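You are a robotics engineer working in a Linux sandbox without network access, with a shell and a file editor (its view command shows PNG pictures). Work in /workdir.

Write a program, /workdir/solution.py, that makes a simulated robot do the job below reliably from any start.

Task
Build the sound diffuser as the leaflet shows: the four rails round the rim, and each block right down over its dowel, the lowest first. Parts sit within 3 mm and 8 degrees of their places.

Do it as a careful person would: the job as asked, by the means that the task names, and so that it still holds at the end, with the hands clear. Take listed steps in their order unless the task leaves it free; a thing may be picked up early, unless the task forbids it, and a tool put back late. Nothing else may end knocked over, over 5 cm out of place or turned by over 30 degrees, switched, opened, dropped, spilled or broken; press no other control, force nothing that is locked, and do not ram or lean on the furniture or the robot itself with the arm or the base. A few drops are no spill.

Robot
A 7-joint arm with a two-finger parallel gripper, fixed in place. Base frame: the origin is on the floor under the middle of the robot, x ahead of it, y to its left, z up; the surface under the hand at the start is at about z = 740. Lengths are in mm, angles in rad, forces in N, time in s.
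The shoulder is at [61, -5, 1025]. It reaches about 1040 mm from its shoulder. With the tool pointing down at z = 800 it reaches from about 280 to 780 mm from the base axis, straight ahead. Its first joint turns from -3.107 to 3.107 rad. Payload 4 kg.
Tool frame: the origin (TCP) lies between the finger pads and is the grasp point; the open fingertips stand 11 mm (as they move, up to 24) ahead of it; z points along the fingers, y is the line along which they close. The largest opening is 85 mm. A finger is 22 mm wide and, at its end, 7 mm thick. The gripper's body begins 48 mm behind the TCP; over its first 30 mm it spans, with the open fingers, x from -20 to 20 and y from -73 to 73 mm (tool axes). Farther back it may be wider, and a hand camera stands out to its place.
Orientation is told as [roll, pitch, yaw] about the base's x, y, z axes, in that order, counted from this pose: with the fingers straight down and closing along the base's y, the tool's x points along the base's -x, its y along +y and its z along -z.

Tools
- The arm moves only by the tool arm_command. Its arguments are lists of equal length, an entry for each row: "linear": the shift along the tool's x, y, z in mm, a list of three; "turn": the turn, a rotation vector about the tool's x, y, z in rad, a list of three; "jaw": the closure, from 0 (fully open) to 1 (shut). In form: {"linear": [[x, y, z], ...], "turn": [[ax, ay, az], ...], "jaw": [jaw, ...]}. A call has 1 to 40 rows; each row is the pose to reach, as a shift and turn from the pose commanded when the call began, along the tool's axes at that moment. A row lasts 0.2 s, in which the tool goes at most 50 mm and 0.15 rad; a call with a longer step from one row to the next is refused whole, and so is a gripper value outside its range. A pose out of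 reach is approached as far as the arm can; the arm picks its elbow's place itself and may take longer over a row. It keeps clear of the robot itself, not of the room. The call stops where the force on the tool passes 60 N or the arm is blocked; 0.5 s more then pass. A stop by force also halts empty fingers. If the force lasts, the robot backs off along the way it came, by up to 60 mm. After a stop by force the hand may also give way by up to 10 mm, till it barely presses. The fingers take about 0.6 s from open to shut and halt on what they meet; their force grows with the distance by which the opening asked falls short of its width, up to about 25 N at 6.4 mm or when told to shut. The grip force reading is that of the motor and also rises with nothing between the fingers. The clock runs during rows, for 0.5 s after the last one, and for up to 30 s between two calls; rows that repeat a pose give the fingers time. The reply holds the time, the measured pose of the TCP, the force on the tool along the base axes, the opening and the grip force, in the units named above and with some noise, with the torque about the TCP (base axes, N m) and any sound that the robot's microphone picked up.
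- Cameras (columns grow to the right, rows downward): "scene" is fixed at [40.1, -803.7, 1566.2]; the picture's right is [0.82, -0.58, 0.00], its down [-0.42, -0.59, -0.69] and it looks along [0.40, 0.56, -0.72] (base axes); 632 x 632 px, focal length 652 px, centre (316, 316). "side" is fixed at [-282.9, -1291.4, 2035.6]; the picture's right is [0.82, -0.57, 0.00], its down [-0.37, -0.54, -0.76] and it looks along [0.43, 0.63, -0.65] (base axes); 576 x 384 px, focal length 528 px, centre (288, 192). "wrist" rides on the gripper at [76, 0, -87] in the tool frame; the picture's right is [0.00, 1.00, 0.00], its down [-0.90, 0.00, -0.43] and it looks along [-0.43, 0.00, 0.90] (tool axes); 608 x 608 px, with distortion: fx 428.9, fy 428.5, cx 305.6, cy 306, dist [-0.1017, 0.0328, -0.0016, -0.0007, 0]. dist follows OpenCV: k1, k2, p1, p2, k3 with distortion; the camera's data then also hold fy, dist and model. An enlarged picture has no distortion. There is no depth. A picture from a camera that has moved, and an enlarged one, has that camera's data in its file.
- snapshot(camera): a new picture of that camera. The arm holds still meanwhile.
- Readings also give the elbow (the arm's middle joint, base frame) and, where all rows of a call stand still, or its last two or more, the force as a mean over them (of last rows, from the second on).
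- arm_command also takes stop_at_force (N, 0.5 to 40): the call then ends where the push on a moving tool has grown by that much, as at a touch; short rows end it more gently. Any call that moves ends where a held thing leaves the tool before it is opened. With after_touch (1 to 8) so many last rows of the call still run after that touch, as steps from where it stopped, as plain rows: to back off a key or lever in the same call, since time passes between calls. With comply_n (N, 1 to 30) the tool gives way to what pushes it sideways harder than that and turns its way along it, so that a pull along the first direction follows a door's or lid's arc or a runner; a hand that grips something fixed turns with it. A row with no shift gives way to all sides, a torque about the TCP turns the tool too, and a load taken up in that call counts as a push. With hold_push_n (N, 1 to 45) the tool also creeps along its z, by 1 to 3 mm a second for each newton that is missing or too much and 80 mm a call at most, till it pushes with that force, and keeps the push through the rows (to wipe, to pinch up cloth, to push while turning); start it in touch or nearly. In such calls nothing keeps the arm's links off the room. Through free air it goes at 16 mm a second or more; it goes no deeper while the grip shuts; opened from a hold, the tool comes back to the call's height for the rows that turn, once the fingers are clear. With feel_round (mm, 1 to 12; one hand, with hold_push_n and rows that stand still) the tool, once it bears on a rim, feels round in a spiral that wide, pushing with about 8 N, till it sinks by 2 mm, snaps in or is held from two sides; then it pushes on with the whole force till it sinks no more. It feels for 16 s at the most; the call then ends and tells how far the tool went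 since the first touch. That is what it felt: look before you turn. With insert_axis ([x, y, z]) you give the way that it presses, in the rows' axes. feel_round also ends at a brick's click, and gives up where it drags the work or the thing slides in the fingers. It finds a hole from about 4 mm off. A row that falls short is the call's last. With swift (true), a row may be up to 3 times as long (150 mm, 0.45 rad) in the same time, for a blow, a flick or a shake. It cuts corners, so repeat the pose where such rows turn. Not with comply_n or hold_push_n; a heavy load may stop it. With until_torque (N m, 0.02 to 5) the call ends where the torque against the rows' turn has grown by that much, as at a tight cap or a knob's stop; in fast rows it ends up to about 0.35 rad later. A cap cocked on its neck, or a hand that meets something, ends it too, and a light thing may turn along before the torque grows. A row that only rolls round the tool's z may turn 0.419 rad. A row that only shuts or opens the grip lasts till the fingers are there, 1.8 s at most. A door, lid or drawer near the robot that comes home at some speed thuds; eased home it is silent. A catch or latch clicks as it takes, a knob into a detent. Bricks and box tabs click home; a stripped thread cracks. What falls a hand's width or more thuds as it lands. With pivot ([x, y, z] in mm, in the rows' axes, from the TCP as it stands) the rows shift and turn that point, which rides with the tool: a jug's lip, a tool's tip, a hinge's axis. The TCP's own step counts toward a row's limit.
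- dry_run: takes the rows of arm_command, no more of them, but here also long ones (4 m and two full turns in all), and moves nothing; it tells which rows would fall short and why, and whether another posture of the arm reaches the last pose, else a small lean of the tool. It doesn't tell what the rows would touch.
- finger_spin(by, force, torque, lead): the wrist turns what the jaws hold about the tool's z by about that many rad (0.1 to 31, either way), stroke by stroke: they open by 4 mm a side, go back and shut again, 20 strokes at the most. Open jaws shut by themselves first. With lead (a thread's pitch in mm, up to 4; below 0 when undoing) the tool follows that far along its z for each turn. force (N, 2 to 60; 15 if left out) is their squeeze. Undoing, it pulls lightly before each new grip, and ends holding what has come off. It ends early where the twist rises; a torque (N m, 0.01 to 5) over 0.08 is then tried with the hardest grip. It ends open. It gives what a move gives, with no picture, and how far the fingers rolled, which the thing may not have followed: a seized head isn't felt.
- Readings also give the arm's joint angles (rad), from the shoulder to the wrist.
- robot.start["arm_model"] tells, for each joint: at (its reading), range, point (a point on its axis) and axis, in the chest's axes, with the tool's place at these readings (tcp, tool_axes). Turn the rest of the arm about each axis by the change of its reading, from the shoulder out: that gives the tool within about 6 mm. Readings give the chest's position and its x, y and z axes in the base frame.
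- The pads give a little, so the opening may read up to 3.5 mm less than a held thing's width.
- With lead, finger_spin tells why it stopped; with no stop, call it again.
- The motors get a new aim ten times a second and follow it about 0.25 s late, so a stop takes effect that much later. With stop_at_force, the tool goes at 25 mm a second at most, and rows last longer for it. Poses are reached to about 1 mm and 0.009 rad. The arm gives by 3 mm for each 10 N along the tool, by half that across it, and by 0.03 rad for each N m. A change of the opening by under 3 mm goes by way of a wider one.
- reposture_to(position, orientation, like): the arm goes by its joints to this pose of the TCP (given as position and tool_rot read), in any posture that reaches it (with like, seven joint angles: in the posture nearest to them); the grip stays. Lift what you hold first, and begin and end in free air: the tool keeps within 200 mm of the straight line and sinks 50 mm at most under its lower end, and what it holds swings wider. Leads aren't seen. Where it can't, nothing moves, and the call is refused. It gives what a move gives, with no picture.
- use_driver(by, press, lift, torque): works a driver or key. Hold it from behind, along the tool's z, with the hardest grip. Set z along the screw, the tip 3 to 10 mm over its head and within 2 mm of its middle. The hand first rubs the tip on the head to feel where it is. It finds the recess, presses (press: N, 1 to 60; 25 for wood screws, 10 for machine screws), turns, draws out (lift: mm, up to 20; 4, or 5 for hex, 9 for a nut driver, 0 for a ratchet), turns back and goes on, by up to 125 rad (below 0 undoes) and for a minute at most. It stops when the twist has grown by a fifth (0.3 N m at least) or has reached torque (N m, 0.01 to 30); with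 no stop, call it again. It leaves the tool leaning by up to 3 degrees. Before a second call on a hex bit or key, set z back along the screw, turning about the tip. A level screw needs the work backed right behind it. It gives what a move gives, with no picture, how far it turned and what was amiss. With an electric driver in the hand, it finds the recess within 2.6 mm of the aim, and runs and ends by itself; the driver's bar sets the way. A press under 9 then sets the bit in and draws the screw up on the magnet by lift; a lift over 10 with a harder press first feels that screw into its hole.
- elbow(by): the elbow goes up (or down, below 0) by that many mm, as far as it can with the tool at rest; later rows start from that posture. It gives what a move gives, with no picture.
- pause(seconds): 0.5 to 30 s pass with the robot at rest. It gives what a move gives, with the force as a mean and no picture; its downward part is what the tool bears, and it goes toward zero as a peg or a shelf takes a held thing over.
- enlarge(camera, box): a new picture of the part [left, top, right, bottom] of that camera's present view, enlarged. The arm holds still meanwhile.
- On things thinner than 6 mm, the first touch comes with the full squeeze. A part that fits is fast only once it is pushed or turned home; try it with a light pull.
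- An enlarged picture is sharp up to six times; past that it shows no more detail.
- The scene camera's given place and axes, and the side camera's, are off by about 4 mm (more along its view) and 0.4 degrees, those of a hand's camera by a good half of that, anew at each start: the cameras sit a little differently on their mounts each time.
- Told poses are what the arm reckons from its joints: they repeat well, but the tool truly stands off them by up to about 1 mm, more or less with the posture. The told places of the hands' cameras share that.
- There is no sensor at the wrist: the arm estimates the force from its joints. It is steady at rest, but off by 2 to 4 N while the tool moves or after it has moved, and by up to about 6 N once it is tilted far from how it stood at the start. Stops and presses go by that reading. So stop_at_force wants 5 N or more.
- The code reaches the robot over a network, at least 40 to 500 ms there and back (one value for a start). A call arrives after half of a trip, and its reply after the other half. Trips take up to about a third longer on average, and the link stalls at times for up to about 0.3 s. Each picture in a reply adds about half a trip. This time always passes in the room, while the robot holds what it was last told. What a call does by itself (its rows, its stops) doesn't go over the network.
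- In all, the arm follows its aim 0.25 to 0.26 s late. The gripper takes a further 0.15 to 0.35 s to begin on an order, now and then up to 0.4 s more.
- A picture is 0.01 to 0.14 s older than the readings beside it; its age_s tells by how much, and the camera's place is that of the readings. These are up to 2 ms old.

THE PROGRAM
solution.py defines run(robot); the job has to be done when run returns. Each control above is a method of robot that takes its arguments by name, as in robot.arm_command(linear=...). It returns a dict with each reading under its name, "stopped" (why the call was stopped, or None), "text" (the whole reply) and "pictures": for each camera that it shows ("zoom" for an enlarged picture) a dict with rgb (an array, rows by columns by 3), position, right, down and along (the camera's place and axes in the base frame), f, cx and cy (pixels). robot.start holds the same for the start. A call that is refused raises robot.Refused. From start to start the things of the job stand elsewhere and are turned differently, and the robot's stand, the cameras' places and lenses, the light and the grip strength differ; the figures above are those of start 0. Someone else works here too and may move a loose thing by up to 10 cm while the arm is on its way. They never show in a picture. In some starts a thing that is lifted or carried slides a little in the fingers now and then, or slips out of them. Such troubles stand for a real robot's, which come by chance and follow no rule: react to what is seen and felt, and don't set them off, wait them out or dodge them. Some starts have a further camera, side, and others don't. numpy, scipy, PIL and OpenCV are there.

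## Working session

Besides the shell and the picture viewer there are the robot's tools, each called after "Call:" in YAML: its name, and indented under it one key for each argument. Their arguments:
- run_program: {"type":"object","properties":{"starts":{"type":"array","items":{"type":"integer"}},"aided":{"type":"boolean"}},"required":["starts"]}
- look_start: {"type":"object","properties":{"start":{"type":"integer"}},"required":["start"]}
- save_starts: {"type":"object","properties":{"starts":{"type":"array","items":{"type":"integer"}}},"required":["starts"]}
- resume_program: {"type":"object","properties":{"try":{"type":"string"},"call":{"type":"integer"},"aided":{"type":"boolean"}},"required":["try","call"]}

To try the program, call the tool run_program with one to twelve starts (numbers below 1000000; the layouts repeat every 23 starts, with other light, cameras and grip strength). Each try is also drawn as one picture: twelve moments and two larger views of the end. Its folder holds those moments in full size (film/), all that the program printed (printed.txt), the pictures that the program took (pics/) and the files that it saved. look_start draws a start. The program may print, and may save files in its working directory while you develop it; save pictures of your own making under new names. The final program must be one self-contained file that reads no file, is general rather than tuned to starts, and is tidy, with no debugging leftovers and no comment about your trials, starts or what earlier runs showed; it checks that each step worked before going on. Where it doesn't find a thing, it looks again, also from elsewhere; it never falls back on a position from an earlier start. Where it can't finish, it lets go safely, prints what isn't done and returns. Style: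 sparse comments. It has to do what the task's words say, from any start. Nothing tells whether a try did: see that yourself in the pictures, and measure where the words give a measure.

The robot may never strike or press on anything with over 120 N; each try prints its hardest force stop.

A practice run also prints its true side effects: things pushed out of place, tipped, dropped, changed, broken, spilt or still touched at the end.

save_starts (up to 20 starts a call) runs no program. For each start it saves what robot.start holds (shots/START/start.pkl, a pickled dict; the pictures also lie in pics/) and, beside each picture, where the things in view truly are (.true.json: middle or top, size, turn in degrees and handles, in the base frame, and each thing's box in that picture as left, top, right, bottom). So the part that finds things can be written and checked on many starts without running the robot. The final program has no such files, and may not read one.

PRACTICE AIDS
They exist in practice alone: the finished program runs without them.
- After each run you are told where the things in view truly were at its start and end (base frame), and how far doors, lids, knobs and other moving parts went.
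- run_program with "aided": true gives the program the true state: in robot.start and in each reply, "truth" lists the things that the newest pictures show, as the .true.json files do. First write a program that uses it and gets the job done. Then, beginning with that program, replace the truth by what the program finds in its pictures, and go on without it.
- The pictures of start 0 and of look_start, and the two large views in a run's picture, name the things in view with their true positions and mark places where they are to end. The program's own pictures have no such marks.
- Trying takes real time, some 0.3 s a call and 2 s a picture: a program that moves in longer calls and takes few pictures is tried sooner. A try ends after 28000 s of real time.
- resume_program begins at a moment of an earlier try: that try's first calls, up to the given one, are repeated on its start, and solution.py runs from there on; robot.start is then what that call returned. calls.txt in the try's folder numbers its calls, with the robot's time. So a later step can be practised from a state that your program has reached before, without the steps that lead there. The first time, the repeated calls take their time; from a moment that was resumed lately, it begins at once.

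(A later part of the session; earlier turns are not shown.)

```bash
cd /workdir; cat dev/p3_arm.py dev/p4_bench.py
```

```text
# ---------------------------------------------------------------- the arm


class Trouble(Exception):
    """A step did not work."""


def wrist_roll(pose, stretch=724.0):
    """The last joint's angle with the elbow up; nan where the pose is out of reach."""
    fingers = pose.R[:, 2]
    span = pose.p - WRIST_BACK * fingers - SHOULDER
    distance, along = norm(span), unit(span)
    if not 290 < distance < stretch or np.hypot(*span[:2]) < 200:
        return np.nan
    ahead = (distance ** 2 + FOREARM ** 2 - UPPER_ARM ** 2) / (2 * distance * FOREARM)
    forearm = ahead * along - np.sqrt(1 - ahead ** 2) * unit(UP - along[2] * along)
    if not 0.3 < np.arccos(forearm @ fingers) < 1.95:
        return np.nan
    hinge = np.cross(fingers, forearm)
    return np.arctan2(hinge @ pose.R[:, 0], hinge @ pose.R[:, 1]) * -1


def reachable(pose, stretch=724.0):
    return abs(wrist_roll(pose, stretch)) < 2.8


def to_ring(pose):
    """A pose of the hand as radius, bearing and height, with its yaw and lean counted from the bearing."""
    fingers, angle = pose.R[:, 2], bearing(pose.p)
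    lean = unit(np.cross(fingers, UP)) * np.arccos(np.clip(-fingers[2], -1, 1))
    yaw = hand_yaw(Pose(R=turn(-lean) @ pose.R))
    return np.array([radius(pose.p), angle, pose.p[2], (yaw - angle) % (2 * np.pi), *(lean @ about_z(angle))[:2]])


def from_ring(x):
    return Pose(polar(*x[:3]), about_z(x[1]) @ turn([x[4], x[5], 0.0]) @ hand_axes(x[3]))


def raised(pose, body, floor):
    """The pose, lifted until no part of the body is under the floor."""
    corners = np.vstack([box.corners() for box in body])
    return pose.shifted(UP * max(0.0, floor - pose.out(corners)[:, 2].min()))


def route(start, goal, body, floor, obstacles):
    """A way over the floor and round the obstacles, drawn in toward the robot and higher up where need be."""
    room = min(20.0, *(clearance(placed(body, pose), obstacles) - 1 for pose in (start, goal)))
    for inner, higher in ((2000, 0), (650, 0), (560, 0), (480, 0), (400, 0), (480, 100), (400, 180)):
        a, b = (to_ring(raised(pose, body, floor)) for pose in (start, goal))
        keys = [a] + [np.r_[min(x[0], inner), x[1], x[2] + higher, x[3:]] for x in (a, b)] + [b]
        path = [from_ring(a)]
        for x, y in zip(keys, keys[1:]):
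            change = y - x
            count = int(np.ceil(max(norm(change[:3] * (1, max(x[0], y[0]), 1)) / 38,
                                    np.hypot(change[1] + change[3], norm(change[4:])) / 0.12)))
            path += [raised(from_ring(x + change * k / count), body, floor) for k in range(1, count + 1)]
        rolls = np.array([wrist_roll(pose, 731.0) for pose in path[1:]])
        if (np.abs(rolls) < 3.0).all() and (np.abs(np.diff(rolls)) < 1.0).all() and \
                all(clearance(placed(body, pose), obstacles) > room for pose in path):
            return path + [goal]
    raise Trouble("no free way")


class Arm:
    """Rows count from the commanded pose, which is never told; aim is its estimate from the readings."""

    def __init__(self, robot):
        self.robot = robot
        self.jaw = 0.0
        self.read(robot.start)
        self.forget()

    def read(self, reply):
        self.pose = Pose(reply["position"], Rotation.from_euler("xyz", reply["tool_rot"]).as_matrix() @ DOWN)
        self.width = reply["gripper_width"]
        self.joints = np.array(reply["joint angles"])
        self.force = np.array(reply["ft_force"])
        self.stopped = reply["stopped"]

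    def forget(self):
        self.aim = self.pose
        self.doubt = np.ones(2)  # of the aim's place and turn, in variances of a reading

    def send(self, rows, options):
        local = [self.aim.inverse() @ row for row in rows]
        reply = self.robot.arm_command(linear=[row.p.tolist() for row in local],
                                       turn=[turn_of(row.R).tolist() for row in local],
                                       jaw=[self.jaw] * len(rows), **options)
        self.read(reply)
        goal = rows[-1]
        miss, twist = self.pose.p - goal.p, turn_of(self.pose.R @ goal.R.T)
        trace("  move", reply["t"], len(rows), goal.p, "miss", miss, twist * 1000, "F", self.force, self.width, reply["finger_force"], self.joints, options, self.stopped)  # dev
        if self.stopped or norm(miss) > 5 or norm(twist) > 0.03:
            self.forget()
            return False
        self.doubt += (0.1 + (norm(local[-1].p) / 200) ** 2, 0.03)
        gain = self.doubt / (self.doubt + 1)
        self.aim = Pose(goal.p + gain[0] * miss, turn(gain[1] * twist) @ goal.R)
        self.doubt = gain
        return True

    def follow(self, path, step=42.0, guard=None, **options):
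        """Goes through the poses, a step to a row; False if it was stopped or fell short."""
        if guard:
            options["stop_at_force"] = guard
        rows, last = [], self.aim
        for pose in path:
            count = int(max(norm(pose.p - last.p) / step, norm(turn_of(pose.R @ last.R.T)) / 0.13)) + 1
            rows += [last.toward(pose, k / count) for k in range(1, count + 1)]
            last = pose
        while rows:
            count = 1
            while count < min(40, len(rows)) and norm(turn_of(rows[count].R @ self.aim.R.T)) < 2.9:
                count += 1
            if not self.send(rows[:count], options):
                return False
            rows = rows[count:]
        return True

    def rise(self, by, step=12.0):
        return self.follow([self.aim.shifted(by * UP)], step)

    def open_to(self, width):
        self.jaw = float(np.clip(1 - width / OPENING, 0, 1))
        self.follow([self.aim] * 3)

    def straighten(self):
        """Brings the elbow back up where it has swung aside."""
        if abs(self.joints[2]) > 0.45:
            self.read(self.robot.elbow(by=150))
            self.forget()
            trace("  elbow", self.joints)  # dev

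    def home(self):
        """The elbow-up posture, above and near the robot."""
        place = polar(400, bearing(self.pose.p), 1100)
        self.follow([Pose((*self.pose.p[:2], max(self.pose.p[2], 1000)), self.aim.R), Pose(place, self.aim.R)])
        roll = float(np.clip(self.joints[6], -2.5, 2.5))
        axes = hand_axes(bearing(place) + np.pi + roll)
        self.read(self.robot.reposture_to(
            position=place.tolist(), orientation=Rotation.from_matrix(axes @ DOWN).as_euler("xyz").tolist(),
            like=[float(bearing(place)), 0.15, 0.0, 1.55, 0.0, 1.45, roll]))
        self.forget()
        trace("  home", self.joints)  # dev


# ---------------------------------------------------------------- keeping track of things

SIGHT = np.array([-np.sin(0.2), 0.0, np.cos(0.2)])  # a line of sight clear of the fingers, in the tool frame
IN_HAND = (5.0, 0.5, 5.0, 0.008, 0.12, 0.008)
ON_TABLE = (5.0, 5.0, 0.6, 0.002, 0.002, 0.04)
SEATED = (1.0, 1.0, 1.0, 0.01, 0.01, 0.04)


def kit_bearing(robot):
    """Where the kit lies as seen from the robot, by its teal blocks in the scene camera's picture."""
    view = View(robot.start["pictures"]["scene"])
    teal = cv2.erode(np.uint8(view.red < -0.4), np.ones((2, 2)))
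    pixels = np.argwhere(teal)[:, ::-1]
    spots = view.on_level(pixels, TABLE + 40) if len(pixels) else np.zeros((0, 3))
    spots = spots[radius(spots) < 1000]
    if len(spots) < 20:
        return bearing(robot.start["position"])
    return float(np.percentile(bearing(spots.T), (10, 90)).mean())


class Bench:
    """What stands where, as far as the pictures have shown."""

    def __init__(self, robot):
        self.robot = robot
        self.arm = Arm(robot)
        self.mount = Pose()
        self.grey = None
        self.board = self.leaflet = None
        self.held = None  # in the tool frame
        self.loose = []
        self.seated = {}  # by kind and quarter

    def assembly(self):
        return [self.board] + list(self.seated.values()) if self.board else []

    def sheets(self):
        return [self.leaflet] if self.leaflet else []

    def things(self, but=None):
        return [box for box in self.assembly() + self.sheets() + self.loose if box is not but]

    def in_hand(self, view):
        return [self.held.moved(view.tool)] if self.held else []

    def open_places(self, kinds=STEPS):
        return [(kind, quarter) for kind in kinds for quarter in range(4) if (kind, quarter) not in self.seated]

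    def bare_dowels(self):
        return np.vstack([np.zeros((0, 3))] + [dowel_feet(self.board, *key) for key in self.open_places()])

    def skyline(self):
        """The height at which the hand and its load pass over every part."""
        if not self.leaflet:
            return TABLE + LEAFLET_SIZE[1]
        return max([TABLE + SIZES["brown"][2]] + [box.top for box in self.things(but=self.leaflet)]) + 14

    def body(self):
        return hand_boxes(self.arm.width) + ([self.held] if self.held else [])

    def travel(self, goal):
        """Lifts the hand over everything and takes it to the goal, or as near above it as the skyline allows."""
        arm, body, floor = self.arm, self.body(), self.skyline()
        goal = raised(goal, body, floor)
        start = raised(arm.aim, body, floor)
        if start.p[2] > arm.aim.p[2] + 2 and not arm.follow([start], 20.0):
            raise Trouble("the hand was held up as it rose")
        arm.straighten()
        if not arm.follow(route(arm.aim, goal, body, floor, self.sheets())):
            raise Trouble("the hand was held up on its way")

    def look(self):
        picture = self.robot.snapshot(camera="wrist")["pictures"]["wrist"]
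        known = self.things() + ([self.held.moved(self.arm.pose)] if self.held else [])
        view = View(picture, self.mount, self.arm.width, known, self.grey)
        self.grey = view.grey
        keep(self, picture)  # dev
        return view

    def look_at(self, target, distance, yaws=None):
        """Views of a spot, one for each yaw of the hand from which it can be seen; by default just one."""
        if yaws is None:
            now = np.clip(to_ring(self.arm.pose)[3], 0.5, 2 * np.pi - 0.5)
            choices = [sorted([now, 0.5, 1.6, np.pi, 4.7, 5.78], key=lambda yaw: abs(yaw - now))]
        else:
            choices = [[yaw] for yaw in yaws]
        views = []
        for choice in choices:
            for yaw, lean in itertools.product(choice, (0.0, 0.15, 0.3, -0.15, 0.45, 0.6)):
                axes = from_ring([0.0, bearing(target), 0.0, yaw, 0.0, -lean]).R
                pose = raised(Pose(target - axes @ (CAMERA.p + distance * SIGHT), axes), self.body(), self.skyline())
                if reachable(pose) and radius(pose.p) < 740 and clearance(placed(self.body(), pose), self.sheets()) > 35:
                    self.travel(pose)
                    views.append(self.look())
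                    break
        return views

    def sweep(self, middle, offsets, r, distance):
        """Views along an arc about the robot, begun at its nearer end."""
        angles = middle + np.array(offsets)
        if abs(angles[-1] - bearing(self.arm.pose.p)) < abs(angles[0] - bearing(self.arm.pose.p)):
            angles = angles[::-1]
        yaw = 0.5 if to_ring(self.arm.pose)[3] < np.pi else 2 * np.pi - 0.5
        return [view for angle in angles for view in self.look_at(polar(r, angle, TABLE), distance, [yaw])]

    def overview(self, middle):
        return (self.sweep(middle, (-0.9, -0.45, 0.0, 0.45, 0.85), 470, 460)
                + self.sweep(middle, (-0.65, -0.25, 0.15, 0.5), 790, 500))

    def set_mount(self, views, board):
        showing = [view for view in views if view.sees(all_dowels(board)).sum() > 5]
        self.mount, board, agreement = calibrate(showing, board, self.loose, self.mount)
        for view in views:
            view.pose = view.told @ self.mount
        trace("mount", self.mount.p, turn_of(self.mount.R) * 1000, "board", board.p, board.pose.yaw, agreement, len(showing))  # dev
        return board if agreement > 0.5 else None

    def survey(self):
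        """Finds the board, the leaflet and the parts, and how the wrist camera truly sits."""
        self.arm.home()
        middle = kit_bearing(self.robot)
        for shift in (0.0, 0.2, -0.9, 0.9):
            views = self.overview(middle + shift)
            board = find_board(views)
            self.board = board and self.set_mount(views, board)
            if self.board:
                break
        else:
            raise Trouble("the board is not to be seen")
        scene = View(self.robot.snapshot(camera="scene")["pictures"]["scene"])
        behind = self.board.p + about_z(bearing(self.board.p)) @ (250, 0, 50)
        self.leaflet = find_leaflet([scene] + [view for view in views if view.sees(behind[None])[0]], self.board)
        trace("leaflet", self.leaflet.p, self.leaflet.quality)  # dev
        self.take_stock(views)
        for attempt in range(3):
            yaws = (0.5, 1.5, 2.6, 3.7, 4.8, 5.78)[::1 if to_ring(self.arm.pose)[3] < np.pi else -1]
            close = [view for k, yaw in enumerate(yaws)
                     for view in self.look_at(self.board.p, (250, 330)[k % 2], [yaw])]
            board = find_board(close)
            board = board and self.set_mount(close, board)
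            if board:
                self.board = board
                break
        else:
            raise Trouble("the board can't be measured")
        for view in views:
            view.pose = view.told @ self.mount
        self.take_stock(views + close)

    def compare(self, views):
        """Refines the loose parts by the views; returns those that have gone and those that have come."""
        gone = []
        for part in self.loose:
            others = self.things(but=part) + self.in_hand(views[-1])
            showing = [view for view in views if visible(view, part, others) > 0.45]
            if showing:
                found = part.moved(fit(showing, [part], FLAT, (4.0, 2.0, 1.0), others)[0])
                seen, part.quality = rate(showing, found, others)
                if part.quality > 0.5:
                    part.pose = found.pose
                elif part.quality < 0.3 and seen > 0.6:
                    gone.append(part)
        known = [box for box in self.things() if box not in gone] + self.in_hand(views[-1])
        new = [box for kind in STEPS for view in views for box in guesses(view, kind, known, TABLE)]
        come = pick_out(views, new, known)
        if gone or come:  # dev
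            trace("stock: gone", [(b.kind, b.p.round(), round(b.quality, 2)) for b in gone], "come", [(b.kind, b.p.round(), round(b.quality, 2)) for b in come])  # dev
        return gone, come

    def take_stock(self, views):
        gone, come = self.compare(views)
        self.loose = [part for part in self.loose if part not in gone] + come
        return bool(gone or come)

    def missing(self):
        parts = self.loose + list(self.seated.values()) + ([self.held] if self.held else [])
        return [kind for kind in STEPS if sum(part.kind == kind for part in parts) < 4]

    def search(self, spot):
        """Looks round a spot, and over the whole table if a part stays missing; tells whether anything changed."""
        spot = np.array([spot[0], spot[1], TABLE])
        views = self.look_at(spot, 380, sorted((0.7, 2.2, 4.1, 5.6), reverse=bool(to_ring(self.arm.pose)[3] > np.pi)))
        changed = self.take_stock(views)
        if self.missing():
            changed |= self.take_stock(views + self.overview(bearing(self.board.p)))
        return changed

    def sight_held(self, view):
        """Measures how the part sits in the fingers."""
        best = None
        for x, z, pitch in [(0, 0, 0)] + list(itertools.product((0, -7, 7), (0, 7, -7), (0, 0.2, -0.2)))[1:]:
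            box = self.held.moved(view.tool @ nudge([x, 0, z, 0, pitch, 0]))
            box = box.moved(fit([view], [box], IN_HAND, (4.0, 2.5, 1.2, 0.8), frame=view.tool)[0])
            box.quality = judge(view, box)[1]
            best = box if best is None or box.quality > best.quality else best
            if best.quality > 0.7:
                break
        held = best.moved(view.tool.inverse())
        trace("held", held.kind, round(best.quality, 2), "shift", held.p - self.held.p, turn_of(held.pose.R @ self.held.pose.R.T) * 1000)  # dev
        if best.quality < 0.35:
            raise Trouble("the part in the hand can't be made out")
        self.held = held
        return best

    def sight_board(self, view, near):
        """Measures the board with all that is seated on it, and then the seated parts by a place."""
        screens = self.loose + self.in_hand(view)
        trust = [1.0] + [0.3] * len(self.seated)
        motion, spread = fit([view], self.assembly(), ON_TABLE, (4.0, 2.5, 1.2, 1.0), screens, self.bare_dowels(),
                             Pose(near.p), trust)
        agreeing = Edges(view, placed(self.assembly(), motion), motion.out(self.bare_dowels()), screens, 1.5).agreeing()
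        trace("board", round(agreeing.mean(), 2), len(agreeing), "shift", motion.out(near.p) - near.p, turn_of(motion.R) * 1000, "spread", spread[:3])  # dev
        if agreeing.sum() < 12 or agreeing.mean() < 0.45:
            raise Trouble("the board is not where it was")
        for box in self.assembly():
            box.pose = motion @ box.pose
```

```bash
cd /workdir; cat dev/p5_plan.py dev/p6_job.py
```

```text
# ---------------------------------------------------------------- planning

ROOM = 2.5  # the least gap between the hand and anything else
PAD = 9.0  # from a fingertip to where it bears


class Grasp:
    def __init__(self, part, pose, width, cost):
        self.part = part
        self.held = part.moved(pose.inverse())
        self.width, self.cost = width, cost
        self.opening = width + 14

    @property
    def pose(self):
        return self.part.pose @ self.held.pose.inverse()


def lowest(boxes):
    return min(box.bottom for box in boxes)


def crowding(room):
    return 0.5 * max(0.0, 9 - room)


def in_sight(held, width):
    """Whether the wrist camera sees enough of a part in the hand: a rail's end, or a block's side."""
    if held.kind != "rail":
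        return np.abs(held.pose.into(CAMERA.p)[:2]).max() > held.half[0] + 14
    ends = held.pose.out(held.half * [(1, 0, 1), (-1, 0, 1)])
    local = CAMERA.into(ends)
    return ((np.abs(local[:, 1]) < 0.62 * local[:, 2]) & ~hidden(ends, CAMERA.p, finger_boxes(width))).any()


def pinches(part, pitches):
    """Ways to take a part between the pads, the plainest first."""
    R, half = part.pose.R, part.half
    upward = np.abs(R[2]).argmax()
    level = [k for k in range(3) if k != upward]
    found = []
    for (across, along), side in itertools.product((level, level[::-1]), (-1, 1)):
        width = 2 * half[across]
        if width > 40:
            continue
        forward = unit(np.cross(R[:, across], UP)) * side
        forward = unit(forward - (forward @ R[:, upward]) * R[:, upward])
        top = R[:, upward] * np.sign(R[2, upward])
        shifts = [(0.0, 0.0)]
        if half[along] > 60:
            shifts = [(s, abs(s + 25) / 60 + abs(s) / 50) for s in (-80, -55, -25, 0, 25, 55, 80)]
        sinks = [(s, abs(s - 14) / 8) for s in (14, 10, 7, 4.5, 2)]
        if half[upward] > 60:
            sinks += [(s, 1 + s / 80) for s in (35, 70)]
        for pitch, (shift, off), (sink, shallow) in itertools.product(pitches, shifts, sinks):
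            if 2 * half[upward] - sink - PAD * np.cos(pitch) - 11 * abs(np.sin(pitch)) < 6:
                continue
            axes = np.c_[forward, np.cross(top, forward), top] @ hand_axes(0.0, pitch)
            bearing_point = part.p + shift * forward + (half[upward] - sink) * top
            pose = Pose(bearing_point - (fingertip(width) - PAD) * axes[:, 2], axes)
            found.append(Grasp(part, pose, width, off + shallow + (8 if pitch > 0 else 5) * abs(pitch)))
    return sorted(found, key=lambda grasp: grasp.cost)


def hand_room(pose, width, opening, obstacles):
    return clearance(placed(hand_boxes(opening) + finger_boxes(width), pose), obstacles)


def workable(pose, body, floor):
    """Whether the arm reaches the pose, and the one above it from which it travels."""
    return reachable(pose) and reachable(raised(pose, body, floor), 729.0)


def spins(box):
    """The poses in which a part fills the same place."""
    count = 2 if box.kind == "rail" else 4
    return [box.pose @ Pose(R=about_z(2 * np.pi * k / count)) for k in range(count)]


def way_in(place, seated):
    """Offsets by which a part passes its neighbours' tops and comes down on its dowel: sideways, and height."""
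    near = [box for box in seated if clearance([place], [box]) < 4]
    levels = np.array([2 * box.half[2] for box in near])
    steps = np.arange(-2.4, 2.5, 0.3)
    offsets = np.array([(x, y, 0.0) for x in steps for y in steps]) @ place.pose.R.T
    way, height = [], np.inf
    if near:
        gap = gaps([place.at(place.pose.shifted(offset)) for offset in offsets], near)
        for level in np.unique(levels)[::-1]:
            meeting = gap[:, levels == level].min(1)
            beside = gap[:, levels > level].min(1, initial=1.0)
            score = np.minimum(meeting, 2.4) + 2 * np.minimum(beside - 0.1, 0) - 0.15 * norm(offsets)
            offset = offsets[score.argmax()]
            way += [offset + UP * min(height, level + 3), offset + UP * (level - 1.5)]
            height = level - 1.5
    return way + [UP * (DOWEL_HEIGHT + 4), UP * -2.5]


def steps_to_upright(part):
    """How many quarter turns between the pads it takes to bring the hole down."""
    up = part.pose.R[2]
    if abs(up[2]) > 0.7:
        return 0 if up[2] > 0 else 2
    return 2 if part.kind == "rail" and abs(up[1]) > 0.7 else 1


def resting(held):
    """The attitudes in which a part can be set down from the hand, with the pads upright."""
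    across = np.abs(held.pose.R[1]).argmax()
    for upward, sign in itertools.product(range(3), (-1, 1)):
        if upward != across:
            up, side = sign * np.eye(3)[upward], np.eye(3)[across] * np.sign(held.pose.R[1, across])
            if (held.pose.R @ up)[2] < -0.3:
                yield np.array([np.cross(side, up), side, up])


def pulls(rail):
    """Ways to draw a rail nearer with two fingertips behind it, along a line or an arc: the rail's poses."""
    inward = rail.pose.R[:, 1] * np.sign(rail.pose.R[:, 1] @ (SHOULDER - rail.p))
    along = np.cross(inward, UP)
    for length in range(30, 220, 15):
        for arc in (1e5, 400, -400, 200, -200, 120, -120):
            centre = Pose(rail.p + arc * along)
            yield [centre @ Pose(R=about_z(-s / arc)) @ centre.inverse() for s in np.linspace(0, length, 7)]


def hooks(rail):
    """Poses of the open hand, tilted outward, with its fingertips just behind a rail."""
    outward = rail.pose.R[:, 1] * np.sign(rail.pose.R[:, 1] @ (rail.p - SHOULDER))
    for tilt, aside in itertools.product(np.arange(0.1, 0.8, 0.08), (0, 25, -25)):
        axes = hand_axes(np.arctan2(-outward[1], -outward[0]), -tilt)
        corner = rail.p + aside * axes[:, 1] + UP * (TABLE + 6 - rail.p[2])
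        pose = Pose(corner - axes @ (-11, 0, fingertip(OPENING)), axes)
        for behind in range(12, 50, 1):
            if clearance(placed(hand_boxes(OPENING), pose.shifted(behind * outward)), [rail]) > 3:
                yield pose.shifted(behind * outward)
                break


# ---------------------------------------------------------------- the job

PITCHES = (0.0, -0.12, 0.12, -0.25, 0.25, -0.38, -0.5, -0.62, -0.75, -0.88)
STEEP = (0.5, -0.5, 0.65, -0.65, 0.8, -0.8, 0.92, -0.92, 1.05, -1.05)
TOUCH = 7.0  # N


class Job(Bench):
    def obstacles(self, but=None):
        """The things, with the space that the leaflet leans over."""
        x, y, _ = self.leaflet.p
        away = about_z(self.leaflet.pose.yaw)
        stand = Box(Pose((x, y, TABLE + 60) + away @ (60, 0, 0), away), (120, LEAFLET_SIZE[0], 120))
        return self.things(but) + [stand]

    def seats(self, held, width, but=None):
        """Ways to bring a part held like this to a place: cost, quarter and the tool's pose."""
        found = []
        body = hand_boxes(width) + [held]
        dowels = [Box(Pose(foot + UP * DOWEL_HEIGHT / 2, self.board.pose.R), (7, 7, DOWEL_HEIGHT))
                  for foot in self.bare_dowels()]
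        for kind, quarter in self.open_places([held.kind]):
            for pose in spins(place_on(self.board, kind, quarter)):
                pose = pose @ held.pose.inverse()
                if workable(pose, body, self.skyline()) and reachable(pose.shifted(40 * UP), 720.0):
                    room = min(hand_room(pose, width, width + 6, self.obstacles(but)) - 1,
                               hand_room(pose, width, width + 6, dowels) + 1)
                    if room > ROOM - 1:
                        outward = unit(pose.p - self.board.p)[:2] @ pose.R[:2, 0]
                        found.append((crowding(room + 3) - 0.4 * outward - radius(pose.p) / 200
                                      + max(0.0, abs(wrist_roll(pose)) - 2.3), quarter, pose))
        return found

    def best_grasp(self, part, suits, pitches=PITCHES, obstacles=None):
        """The best way to take a part, of those that suit what is to be done with it."""
        obstacles = self.obstacles(but=part) if obstacles is None else obstacles
        best = None
        for grasp in pinches(part, pitches):
            if best and grasp.cost >= best.cost:
                break
            pose, width = grasp.pose, grasp.width
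            hand = hand_boxes(width + 9)
            if not workable(pose, hand + [grasp.held], self.skyline()) or lowest(placed(hand, pose)) < TABLE + 5 \
                    or clearance(hand, [grasp.held]) < 4:
                continue
            rooms = {margin: hand_room(pose, width, width + margin, obstacles) for margin in (16, 9)}
            margin = min(rooms, key=lambda m: crowding(rooms[m]) - m / 7)
            grasp.opening = width + margin
            grasp.cost += crowding(rooms[margin]) + (margin < 16) + max(0.0, abs(wrist_roll(pose)) - 2.3)
            if rooms[margin] > ROOM and not (best and grasp.cost >= best.cost) and suits(grasp):
                best = grasp
        return best

    def fits_a_place(self, grasp):
        return grasp.part.upright and in_sight(grasp.held, grasp.width) and self.seats(grasp.held, grasp.width, grasp.part)

    def free_spot(self, held, width, steps, but=None):
        """A roomy spot within easy reach for a part held like this, so many quarter turns from upright at most."""
        obstacles = self.obstacles(but)
        body = hand_boxes(width) + [held]
        for attitude in sorted(resting(held), key=lambda R: steps_to_upright(held.at(Pose(R=R)))):
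            if steps_to_upright(held.at(Pose(R=attitude))) > steps:
                break
            height = np.abs(attitude[2]) @ held.half
            spots = [held.at(Pose(polar(r, angle, TABLE + height), about_z(angle + yaw) @ attitude))
                     for r in range(380, 700, 35) for angle in bearing(self.board.p) + np.arange(-1.2, 1.21, 0.08)
                     for yaw in np.arange(8) * np.pi / 4]
            spots = [spot for spot in spots if self.on_table(spot)]
            if not spots:
                continue
            room = gaps(spots, obstacles).min(1)
            merit = np.minimum(room, 70) - np.array([abs(radius(spot.p) - 520) / 10 for spot in spots])
            if but:
                merit -= 100 * (gaps(spots, [but])[:, 0] < 15) * (steps == steps_to_upright(but))
            for k in np.argsort(-merit)[:150]:
                pose = spots[k].pose @ held.pose.inverse()
                if room[k] > 22 and workable(pose, body, self.skyline()) and lowest(placed(body[:-1], pose)) > TABLE + 4 \
                        and hand_room(pose, width, width + 12, obstacles) > 2 * ROOM:
                    return spots[k]
        return None

    def on_table(self, box):
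        """Whether a box lies within the outline of where things have stood."""
        return all(cv2.pointPolygonTest(self.outline, (float(x), float(y)), True) > -15
                   for x, y, _ in box.corners()[[0, 3, 5, 6]])

    def plan_pull(self, rail):
        """The hand's way that draws a rail out of reach near enough to be taken."""
        obstacles = self.obstacles(but=rail)
        hand = hand_boxes(OPENING)
        starts = [pose for pose in hooks(rail) if workable(pose, hand, self.skyline())]
        for motions in pulls(rail):
            swept = [rail.moved(motion) for motion in motions]
            if clearance(swept, obstacles) < min(10.0, clearance([rail], obstacles) - 1):
                continue
            short = rail.moved(motions[-2])
            if not any(workable(grasp.pose, hand + [grasp.held], self.skyline()) for grasp in pinches(short, PITCHES[:8])):
                continue
            for start in starts:
                way = [motion @ start for motion in motions]
                if all(reachable(pose) and clearance(placed(hand, pose), obstacles) > 2 * ROOM for pose in way):
                    if self.best_grasp(short, lambda grasp: True, obstacles=obstacles):
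                        return way, swept[-1]
                    break
        return None

    def next_move(self, kind):
        """The next thing to do toward seating a part of this kind."""
        parts = sorted((part for part in self.loose if part.kind == kind), key=lambda part: radius(part.p))
        grasps = [grasp for grasp in (self.best_grasp(part, self.fits_a_place) for part in parts) if grasp]
        if grasps:
            return lambda: self.take(min(grasps, key=lambda grasp: grasp.cost)) and self.seat()
        for part in parts:
            move = self.plan_shift(part)
            if move:
                return move
        for part in parts:
            pull = kind == "rail" and part.upright and radius(part.p) > 650 and self.plan_pull(part)
            if pull:
                return lambda: self.pull(part, *pull)
        for part in parts:
            near = [box for box in self.loose if box is not part and clearance([part], [box]) < 110]
            for box in sorted(near, key=lambda box: clearance([part], [box]) - box.top / 2):
                move = self.plan_shift(box)
                if move:
                    return move
        raise Trouble(f"no {kind} part can be taken")

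    def plan_shift(self, part):
        """Setting a part down elsewhere, nearer to upright if it isn't."""
        steps = steps_to_upright(part)
        for aim in range(max(0, steps - 1), steps + 1):
            spots = {}

            def suits(grasp):
                key = tuple(np.round(grasp.held.pose.R, 1).ravel())
                if key not in spots:
                    spots[key] = self.free_spot(grasp.held, grasp.width, aim, part)
                return spots[key]

            grasp = self.best_grasp(part, suits, PITCHES if aim == steps else STEEP)
            if grasp:
                return lambda: self.take(grasp) and self.set_down(aim, part)
        return None

    def undisturbed(self, part):
        """Looks whether the part and its surroundings are as thought; if not, finds out how they are."""
        view = self.look()
        gone, come = self.compare([view])
        if part.quality > 0.5 and (self.checked or not (gone or come)):
            return True
        self.checked = not self.search(part.p)
        return False

    def take(self, grasp):
        arm, part = self.arm, grasp.part
        trace("take", part.kind, part.p, "ring", to_ring(grasp.pose), "held", grasp.held.p, "open", grasp.opening, round(grasp.cost, 1))  # dev
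        arm.jaw = 0.0
        self.travel(grasp.pose)
        if not self.undisturbed(part):
            return False
        arm.open_to(grasp.opening)
        above = raised(grasp.pose, finger_boxes(grasp.opening), part.top + 12)
        for last in (False, True):
            if hand_room(grasp.pose, grasp.width, grasp.opening, self.obstacles(but=part)) < ROOM - 1.5:
                return False
            goal = grasp.pose if last else above
            if not arm.follow([Pose((*goal.p[:2], arm.aim.p[2]), goal.R), goal], 4.0 if last else 8.0, TOUCH):
                raise Trouble("the hand met something on its way down")
            if not last and not self.undisturbed(part):
                return False
        self.loose.remove(part)
        self.checked = False
        arm.open_to(0.0)
        if abs(arm.width - grasp.width + 1) > 3.5:
            raise Trouble("the fingers did not close on the part")
        self.held = grasp.held
        if not arm.rise(25.0, 6.0):
            raise Trouble("the part did not come up")
        return True

    def let_go(self):
        """Opens the fingers a little and lifts them off the part."""
        arm, part = self.arm, self.held.moved(self.arm.pose)
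        arm.open_to(arm.width + 7)
        self.held = None
        arm.follow([raised(arm.aim, finger_boxes(arm.width), part.top + 15)], 6.0)
        return part

    def seat(self):
        arm, kind = self.arm, self.held.kind
        width = 2 * np.abs(self.held.pose.R[1]) @ self.held.half
        seats = self.seats(self.held, width)
        if not seats:
            return self.set_down(0)
        _, quarter, goal = min(seats, key=lambda seat: seat[0])
        trace("seat", kind, quarter, to_ring(goal))  # dev

        def measure():
            view = self.look()
            self.sight_held(view)
            self.sight_board(view, place_on(self.board, kind, quarter))
            place = place_on(self.board, kind, quarter)
            poses = [pose @ self.held.pose.inverse() for pose in spins(place)]
            return min(poses, key=lambda pose: norm(turn_of(pose.R @ goal.R.T))), way_in(place, list(self.seated.values()))

        self.travel(goal)
        goal, way = measure()
        for attempt in range(5):
            entry = goal.shifted(way[0] + 5 * UP)
            if not arm.follow([Pose((*entry.p[:2], max(arm.aim.p[2], entry.p[2])), entry.R), entry], 8.0, TOUCH):
                raise Trouble("the part met something on its way down")
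            goal, way = measure()
            trace("way", [w.round(1).tolist() for w in way])  # dev
            arm.follow([goal.shifted(way[0] + 4 * UP)] + [goal.shifted(offset) for offset in way], 1.6, TOUCH + 1)
            part = self.sight_held(self.look())
            off = place_on(self.board, kind, quarter).pose.into(part.p)
            trace("reached", kind, "attempt", attempt, off, "by tool", arm.pose.p - goal.p)  # dev
            if off[2] < 2.5 and norm(off[:2]) < 3:
                break
            arm.rise(max(way[0][2] + 5 - off[2], 3), 6.0)
        else:
            raise Trouble(f"the {kind} part does not go down")
        part = self.let_go()
        view = self.look()
        others = self.things()
        part = part.moved(fit([view], [part], SEATED, (2.0, 1.0, 0.8), others)[0])
        self.seated[kind, quarter] = part
        self.sight_board(view, part)
        place = place_on(self.board, kind, quarter)
        trace("seated", kind, place.pose.into(part.p), wrap(part.pose.yaw - place.pose.yaw, np.pi / 2) * 1000, judge(view, part, others))  # dev
        return True

    def set_down(self, steps, origin=None):
        arm = self.arm
        width = 2 * np.abs(self.held.pose.R[1]) @ self.held.half
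        for attempt in range(3):
            spot = self.free_spot(self.held, width, steps, origin) or self.free_spot(self.held, width, 2)
            if not spot:
                raise Trouble("there is no room on the table")
            trace("set down", spot.p, to_ring(spot.pose @ self.held.pose.inverse()))  # dev
            self.travel(spot.pose @ self.held.pose.inverse())
            view = self.look()
            self.sight_held(view)
            if not self.take_stock([view]) or clearance([spot], self.things()) > 22:
                break
        goal = spot.pose @ self.held.pose.inverse()
        arm.follow([Pose((*goal.p[:2], arm.aim.p[2]), goal.R), goal.shifted(8 * UP)], 8.0, TOUCH)
        arm.follow([goal.shifted(-3 * UP)], 1.6, TOUCH)
        if arm.pose.p[2] > goal.p[2] + 4:
            raise Trouble("the part met something on its way down")
        self.let_go()
        self.loose.append(spot)
        return True

    def pull(self, rail, way, result):
        arm, told = self.arm, rail.pose
        trace("pull", rail.p, result.p, to_ring(way[0]), to_ring(way[-1]))  # dev
        arm.jaw = 0.0
        self.travel(way[0])
        if not self.undisturbed(rail):
            return False
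        motion = rail.pose @ told.inverse()
        way = [motion @ pose for pose in way]
        if not arm.follow([Pose((*way[0].p[:2], arm.aim.p[2]), way[0].R), way[0]], 5.0, TOUCH):
            raise Trouble("the hand met something on its way down")
        drawn = arm.follow(way[1:], 4.0, 2 * TOUCH)
        rail.pose = arm.pose @ way[0].inverse() @ rail.pose.shifted(-4 * unit(way[1].p - way[0].p))
        arm.follow([arm.aim.shifted(-6 * unit(way[-1].p - way[-2].p))], 3.0)
        self.checked = False
        self.search(rail.p)
        return drawn

    def build(self):
        self.survey()
        self.checked = False
        self.outline = cv2.convexHull(np.float32(np.vstack([box.corners() for box in self.things(but=self.leaflet)])[:, :2]))
        for kind in STEPS:
            for _ in range(20):
                if not self.open_places([kind]):
                    break
                self.next_move(kind)()


def run(robot):
    job = Job(robot)
    try:
        job.build()
    except Trouble as trouble:
        print("Trouble:", trouble)
        trace("Trouble", trouble)  # dev
        job.look()  # dev
    keep(job, None)  # dev
    print(len(job.seated), "seated")
```

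```bash
cd /workdir; cat dev/hook.py dev/build.py dev/lib.py dev/show.py dev/t7.py dev/x_ins.py; ls runs; ls runs/009_start9; du -sh runs shots; df -h . | tail -1
```

```text
import pickle as _pk, time as _tm
np.set_printoptions(suppress=True, precision=2, linewidth=400)
_LOG = {"n": 0, "t0": _tm.time(), "f": None}
def trace(*a):
    if _LOG["f"] is None: _LOG["f"] = open("trace.txt", "w")
    print("%5.0f" % (_tm.time() - _LOG["t0"]), *a, file=_LOG["f"], flush=True)
def _flat(b):
    return b and (b.pose.p, b.pose.R, b.half, b.kind, b.quality)
def keep(b, picture):
    if picture is not None:
        picture = dict(picture, rgb=cv2.imencode(".png", np.ascontiguousarray(picture["rgb"]))[1])
    state = dict(picture=picture, width=b.arm.width, mount=(b.mount.p, b.mount.R), grey=b.grey, board=_flat(b.board), leaflet=_flat(b.leaflet),
                 held=_flat(b.held), loose=[_flat(x) for x in b.loose], seated={k: _flat(v) for k, v in b.seated.items()}, pose=(b.arm.pose.p, b.arm.pose.R))
    with open("kept.pkl", "ab") as f: _pk.dump(state, f)
    trace("picture", _LOG["n"])
    _LOG["n"] += 1
import sys,glob,re
src=''.join(open(f).read() for f in sorted(glob.glob('/workdir/dev/p[0-9]_*.py')))
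if 'final' in sys.argv:
    src=''.join(l for l in src.splitlines(True) if not l.rstrip().endswith('# dev'))
    assert 'trace(' not in src and 'keep(self' not in src
else:
    src+=open('/workdir/dev/hook.py').read()
    for a in sys.argv[1:]: src+=open(a).read()
compile(src,'solution.py','exec')
open('/workdir/solution.py','w').write(src)
print(len(src.splitlines()),'lines')
import glob, pickle, json, time, sys
def trace(*a,**k): pass
def keep(*a,**k): pass
for _f in sorted(glob.glob('/workdir/dev/p[0-9]_*.py')): exec(compile(open(_f).read(),_f,'exec'))
from PIL import Image
np.set_printoptions(suppress=True,precision=2,linewidth=160)
def draw(view,boxes,col=(0,255,0),im=None,k=1):
    if im is None: im=cv2.resize(view.rgb.astype(np.uint8),None,fx=k,fy=k,interpolation=cv2.INTER_CUBIC)
    for b in boxes:
        C=b.corners()
        for i in range(8):
            for j in range(i):
                if (Box.SIGNS[i]!=Box.SIGNS[j]).sum()==1:
                    P=C[i]+np.linspace(0,1,9)[:,None]*(C[j]-C[i])
                    P=P[view.pose.into(P)[:,2]>10]
                    if len(P)>1: cv2.polylines(im,[np.int32(((view.project(P)+.5)*k-.5)*4)],False,col,1,cv2.LINE_AA,2)
    return im
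def sheet(ims,out,cols=3,size=None):
    size=size or ims[0].shape[0]
    ims=[cv2.resize(np.ascontiguousarray(i),(size,size),interpolation=cv2.INTER_AREA) for i in ims]
    while len(ims)%cols: ims.append(ims[0]*0)
    Image.fromarray(np.vstack([np.hstack(ims[i:i+cols]) for i in range(0,len(ims),cols)])).save(out)
def truth(s): return json.load(open(f'/workdir/shots/{s%23}/pics/000_scene.true.json'))['things']
def logview(l,mount=Pose()):
    return View(l[2],mount,l[5] if 'wrist' in l[1] else None)
def unflat(f):
    if f is None: return None
    b=Box(Pose(f[0],f[1]),2*f[2],f[3]); b.quality=f[4]; return b
def rundir(s,n=None):
    return sorted(glob.glob(f'/workdir/runs/{n or "*"}_start{s}'))[-1]
def kept(d):
    out=[]
    with open(d+'/kept.pkl','rb') as f:
        while True:
            try: out.append(pickle.load(f))
            except EOFError: return out
def restore(st,cls=None):
    cls=cls or globals().get('Job',Bench)
    b=cls.__new__(cls); b.arm=Arm.__new__(Arm); b.arm.width=st['width']; b.arm.pose=b.arm.aim=Pose(*st['pose'])
    b.mount=Pose(*st['mount']); b.grey=st['grey']; b.board=unflat(st['board']); b.leaflet=unflat(st['leaflet']); b.held=unflat(st['held'])
    b.loose=[unflat(x) for x in st['loose']]; b.seated={k:unflat(v) for k,v in st['seated'].items()}
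    v=None
    if st['picture'] is not None:
        pic=dict(st['picture'],rgb=cv2.imdecode(st['picture']['rgb'],-1))
        v=View(pic,b.mount,st['width'],b.things()+([b.held.moved(b.arm.pose)] if b.held else []),b.grey)
    return b,v
COL=dict(rail=(200,160,80),white=(255,255,255),orange=(255,120,0),teal=(0,160,160),brown=(120,50,20),board=(40,40,40))
def plan_view(boxes,extra=(),size=420,circles=(724,)):
    k=size/1400; im=np.full((size,size,3),150,np.uint8)
    f=lambda P: np.int32(np.c_[(500-P[:,1])*k,(1150-P[:,0])*k]*4)
    for r in circles: cv2.circle(im,tuple(int(x) for x in f(SHOULDER[None])[0]//4),int(r*k),(100,100,255),1)
    for b in boxes: cv2.fillConvexPoly(im,cv2.convexHull(f(b.corners())),COL.get(b.kind,(220,220,200)),cv2.LINE_AA,2)
    for b in extra: cv2.polylines(im,[cv2.convexHull(f(b.corners()))],True,(255,0,0),1,cv2.LINE_AA,2)
    return im
def layout(s,cls=None):
    L=[unflat(x) for x in pickle.load(open('/workdir/dev/layouts.pkl','rb'))[s]]
    cls=cls or globals().get('Job',Bench)
    b=cls.__new__(cls); b.arm=Arm.__new__(Arm); b.arm.width=85; b.arm.pose=b.arm.aim=from_ring([450,0,1000,3,0,0])
    b.leaflet,b.board,b.loose,b.seated,b.held=L[0],L[1],L[2:],{},None
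    return b
exec(open('/workdir/dev/lib.py').read())
# show.py start run idx... : picture with the model known at the NEXT picture's time (held, seated, board)
d=rundir(sys.argv[1],sys.argv[2] if sys.argv[2]!='-' else None); K=kept(d); ims=[]
raw='raw' in sys.argv
for i in [int(a) for a in sys.argv[3:] if a.lstrip('-').isdigit()]:
    b,v=restore(K[i]); n,_=restore(dict(K[min(i+1,len(K)-1)] if i>=0 else K[i],picture=None))
    im=v.rgb.astype(np.uint8).copy()
    if not raw:
        im=draw(v,n.loose+n.assembly(),(0,255,0),im)
        h=n.held if (n.held and b.held) else b.held
        if h: im=draw(v,[h.moved(v.tool)],(255,0,255),im)
    cv2.putText(im,str(i),(5,25),0,.8,(255,255,0),2); ims.append(im)
sheet(ims,'/workdir/view/m1.png',3 if len(ims)!=4 else 2,608 if len(ims)<=6 else 480)
exec(open('/workdir/dev/lib.py').read())
class Sim(Job):
    def take(self,g):
        self.g=g; self.loose.remove(g.part); self.held=g.held
        tilt=np.degrees(np.arccos(min(1,-g.pose.R[2,2])))
        if tilt>20 or g.cost>4.5: self.notes.append(f'{g.part.kind[0]}{tilt:.0f}/{g.held.p[0]:.0f}/c{g.cost:.1f}')
        self.check(g.pose,hand_boxes(85)); self.arm.aim=raised(g.pose,hand_boxes(g.width)+[g.held],self.skyline())
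        return True
    def check(self,goal,body):
        try: route(raised(self.arm.aim,body,self.skyline()),raised(goal,body,self.skyline()),body,self.skyline(),self.sheets())
        except Trouble: self.notes.append('NOROUTE%s%s'%(to_ring(self.arm.aim),to_ring(goal)))
        self.arm.aim=goal
    def seat(self):
        c,q,pose=min(self.seats(self.held,self.g.width),key=lambda x:x[0]); self.check(pose,hand_boxes(self.g.width)+[self.held])
        self.seated[self.held.kind,q]=place_on(self.board,self.held.kind,q); self.held=None
    def set_down(self,steps,origin=None):
        spot=self.free_spot(self.held,self.g.width,steps,origin); self.check(spot.pose@self.held.pose.inverse(),hand_boxes(self.g.width)+[self.held])
        self.notes.append(f'[move {spot.kind} {radius(origin.p):.0f}>{radius(spot.p):.0f} room {clearance([spot],self.things()):.0f} s{steps_to_upright(spot)}]'); self.loose.append(spot); self.held=None
    def pull(self,rail,way,result):
        self.check(way[0],hand_boxes(85)); self.arm.aim=way[-1]
        self.notes.append(f'[PULL {radius(rail.p):.0f}>{radius(result.p):.0f} d{norm(rail.p-result.p):.0f} a{np.degrees(wrap(rail.pose.yaw-result.pose.yaw)):.0f} tilt{np.degrees(np.arccos(-way[0].R[2,2])):.0f}]'); rail.pose=result.pose
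def prep(s):
    b=layout(s,Sim); b.notes=[]
    if s==15: b.leaflet=leaflet_box(650,-650,-.78)
    b.outline=cv2.convexHull(np.float32(np.vstack([box.corners() for box in b.things(but=b.leaflet)])[:, :2]))
    return b
def play(b):
    try:
      for kind in STEPS:
        for _ in range(12):
            if not any(p.kind==kind for p in b.loose): break
            b.next_move(kind)()
        else: b.notes.append('LOOP')
    except Trouble as e: b.notes.append('TROUBLE '+str(e))
if __name__=='__main__':
  for s in [int(a) for a in sys.argv[1:]]:
    b=prep(s); t=time.time(); play(b)
    print(s,round(time.time()-t),*b.notes,flush=True)

def run(robot):
    a=Arm(robot); a.jaw=1.0
    g=Pose([527.0,82.8,789.5],a.pose.R)
    def say(tag):
        print(tag,a.pose.p-g.p,a.force,a.stopped)
    for dx in (0,0,0,-.7,-1.4,-2.1,.7,1.4):
        a.follow([g.shifted([dx,0,20])]*2,6.0)
        a.follow([g.shifted([dx,0,-2.5])],1.6,8.0); say(dx)
    a.follow([g.shifted([-.7,0,20])]*2,6.0)
    for k in range(13,-4,-2):
        a.follow([g.shifted([-.7,0,k])]*3); say(k)
002_start1
004_start0
005_start0
006_start0
007_start11
007_start12
007_start15
007_start21
007_start36
007_start7
008_start12
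008_start36
009_start16
009_start9
010_start9
calls.txt
film
film.png
kept.pkl
pics
printed.txt
solution.py
trace.txt
349M	runs
168M	shots
/dev/vda        252G  1.9G   80G   3% /
```

View /workdir/start0/pics/000_scene.png

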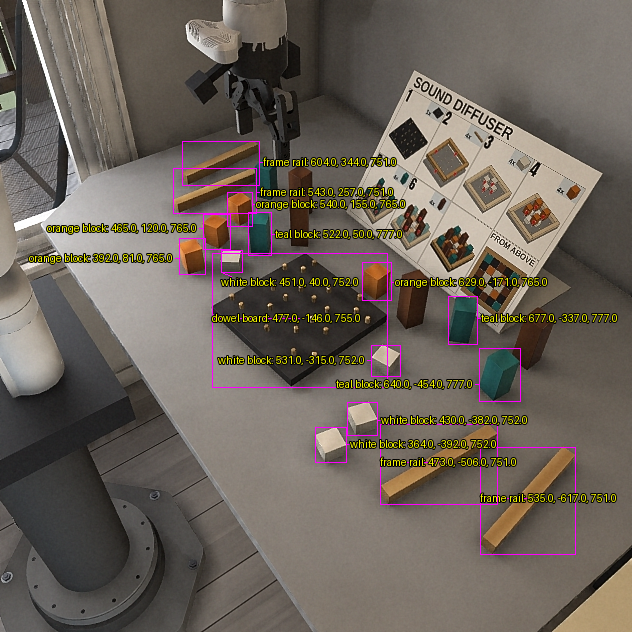

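```bash
cd /workdir; grep -v "move" runs/009_start9/trace.txt | cut -c1-200 | tail -90
```

```text
finger_force: 40.0
joint angles: [0.524, 0.642, 0.087, 1.957, 0.209, 0.342, -0.675]
elbow: [280.9, 122.0, 1361.0]
joints allow a turn about the tool's z of: [3.665, -4.712]
chest position: [-0.1, -0.2, 1024.7]
chest axes: [[1.0, 0.0, 0.0], [0.0, 1.0, 
  372 picture 41
  372 held rail 0.93 shift [ 0.4  -0.01 -0.09] [-0.66 -7.44  0.56]
  372 reached rail attempt 2 [0.32 0.24 0.67] by tool [0.   0.51 0.62]
  378 picture 42
  378 board 0.84 128 shift [-0.1   0.06  0.09] [ 0.24  1.96 -0.51] spread [0.07 0.05 0.2 ]
  378 seated rail [ 0.29 -0.17  0.66] 0.546645065131246 (0.7333333333333338, 0.9615384615384616)
  379 take white [ 364.93 -126.57  752.5 ] ring [330.15  -0.39 769.34   3.64   0.     0.  ] held [ 0.    0.   16.84] open 50.0 0.5
  385 picture 43
  392 picture 44
  400 seat white 3 [473.5    0.18 788.55   2.94  -0.     0.  ]
  411 picture 45
  411 held white 0.78 shift [-1.09  0.05  1.27] [  1.37 -14.09   1.75]
  411 board 0.85 226 shift [-0.67 -0.02 -0.35] [ 1.59 -0.04  1.01] spread [0.05 0.05 0.11]
  420 picture 46
  420 held white 0.94 shift [-0.05  0.   -0.01] [ 2.96 16.82  0.13]
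  420 board 0.78 143 shift [0.38 0.07 0.05] [ 0.43 -2.83 -0.69] spread [0.04 0.05 0.07]
  420 way [[0.0, 0.0, 16.0], [-0.0, -0.0, -2.5]]
position: [526.9, 82.6, 797.5]
tool_rot: [0.003, -0.005, 3.114]
ft_force: [0.0, -0.5, 0.2]
torque: [0.1, 0.08, 0.13]
gripper_width: 34.0
finger_force: 39.2
joint angles: [0.157, 0.703, -0.028, 1.731, 0.031, 0.712, -0.229]
elbow: [329.1, 36.8, 1346.0]
joints allow a turn about the tool's z of: [3.84, -4.189]
chest position: [-0.1, -0.2, 1024.7]
chest axes: [[1.0, 0.0, 0.0], [0.0, 1.0, 0.0]
  429 picture 47
  429 held white 0.63 shift [0.02 0.   0.01] [ 0.65 -7.55 -1.85]
  429 reached white attempt 0 [ 0.12 -0.41  8.36] by tool [-0.18 -0.21  7.99]
  435 picture 48
  435 held white 0.96 shift [-0.06 -0.    0.03] [0.08 9.1  0.67]
  435 board 0.78 142 shift [-0.02 -0.01  0.06] [ 0.07 -1.39  0.22] spread [0.05 0.05 0.07]
  435 way [[0.0, 0.0, 16.0], [-0.0, -0.0, -2.5]]
  445 picture 49
  446 held white 0.54 shift [ -7.44   0.01 -10.81] [   0.61 -281.66   -1.21]
  446 reached white attempt 1 [-7.26 -0.05 10.57] by tool [-0.31 -0.01 -0.31]
  455 picture 50
  455 held white 0.81 shift [6.41 0.29 9.36] [ -1.58 198.14  -3.69]
  455 board 0.83 143 shift [-0.15  0.13 -0.13] [ 0.55 -0.75 -0.09] spread [0.04 0.05 0.07]
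  455 way [[0.0, 0.0, 16.0], [-0.0, -0.0, -2.5]]
position: [526.5, 83.5, 800.4]
tool_rot: [0.007, 0.082, 3.114]
ft_force: [1.3, 0.9, -1.0]
torque: [-0.07, 0.21, 0.08]
gripper_width: 34.0
finger_force: 39.3
joint angles: [0.187, 0.658, -0.005, 1.826, 0.051, 0.578, -0.26]
elbow: [313.9, 43.1, 1358.0]
joints allow a turn about the tool's z of: [3.84, -4.189]
chest position: [-0.1, -0.2, 1024.7]
chest axes: [[1.0, 0.0, 0.0], [0.0, 1.0, 0.0]
  464 picture 51
  464 held white 0.96 shift [ 1.18 -0.27  1.39] [ 0.67 63.61  1.41]
  464 reached white attempt 2 [ 1.57  0.09 11.04] by tool [-0.08  0.31 12.24]
  469 picture 52
  470 held white 0.96 shift [-0.1   0.01  0.04] [ 0.94 17.7   1.84]
  470 board 0.74 120 shift [ 0.21 -0.17  0.07] [ 0.11  0.28 -0.05] spread [0.04 0.05 0.08]
  470 way [[0.0, 0.0, 16.0], [-0.0, -0.0, -2.5]]
  480 picture 53
  480 held white 0.66 shift [ -0.76   0.27 -21.02] [   0.41 -301.26   -2.04]
  480 reached white attempt 3 [-0.8  -0.04 20.54] by tool [-0.37 -0.19 -0.34]
  488 picture 54
  489 held white 0.74 shift [-0.74 -0.14  2.15] [ -1.63 -95.98  -3.33]
  489 board 0.75 134 shift [0.19 0.02 0.08] [0.2  0.08 0.44] spread [0.05 0.05 0.08]
  489 way [[0.0, 0.0, 16.0], [-0.0, -0.0, -2.5]]
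position: [527.9, 82.2, 802.3]
tool_rot: [0.005, 0.253, 3.114]
ft_force: [0.4, -0.6, -0.2]
torque: [-0.04, -0.07, -0.07]
gripper_width: 34.0
finger_force: 40.1
joint angles: [0.262, 0.6, 0.068, 2.002, 0.089, 0.297, -0.321]
elbow: [290.9, 57.0, 1372.0]
joints allow a turn about the tool's z of: [4.014, -4.363]
chest position: [-0.1, -0.2, 1024.7]
chest axes: [[1.0, 0.0, 0.0], [0.0, 1.0, 0.
  496 picture 55
  496 held white 0.8 shift [ 1.21  0.12 -2.19] [ 1.97 66.34  1.97]
  496 reached white attempt 4 [-0.09 -0.87 33.38] by tool [-0.96 -0.59 30.48]
  498 Trouble the white part does not go down
  500 picture 56
  500 picture 57
```

```bash
cd /workdir; python3 dev/show.py 9 009 45 46 47 49 raw
```

```text
(no output)
```

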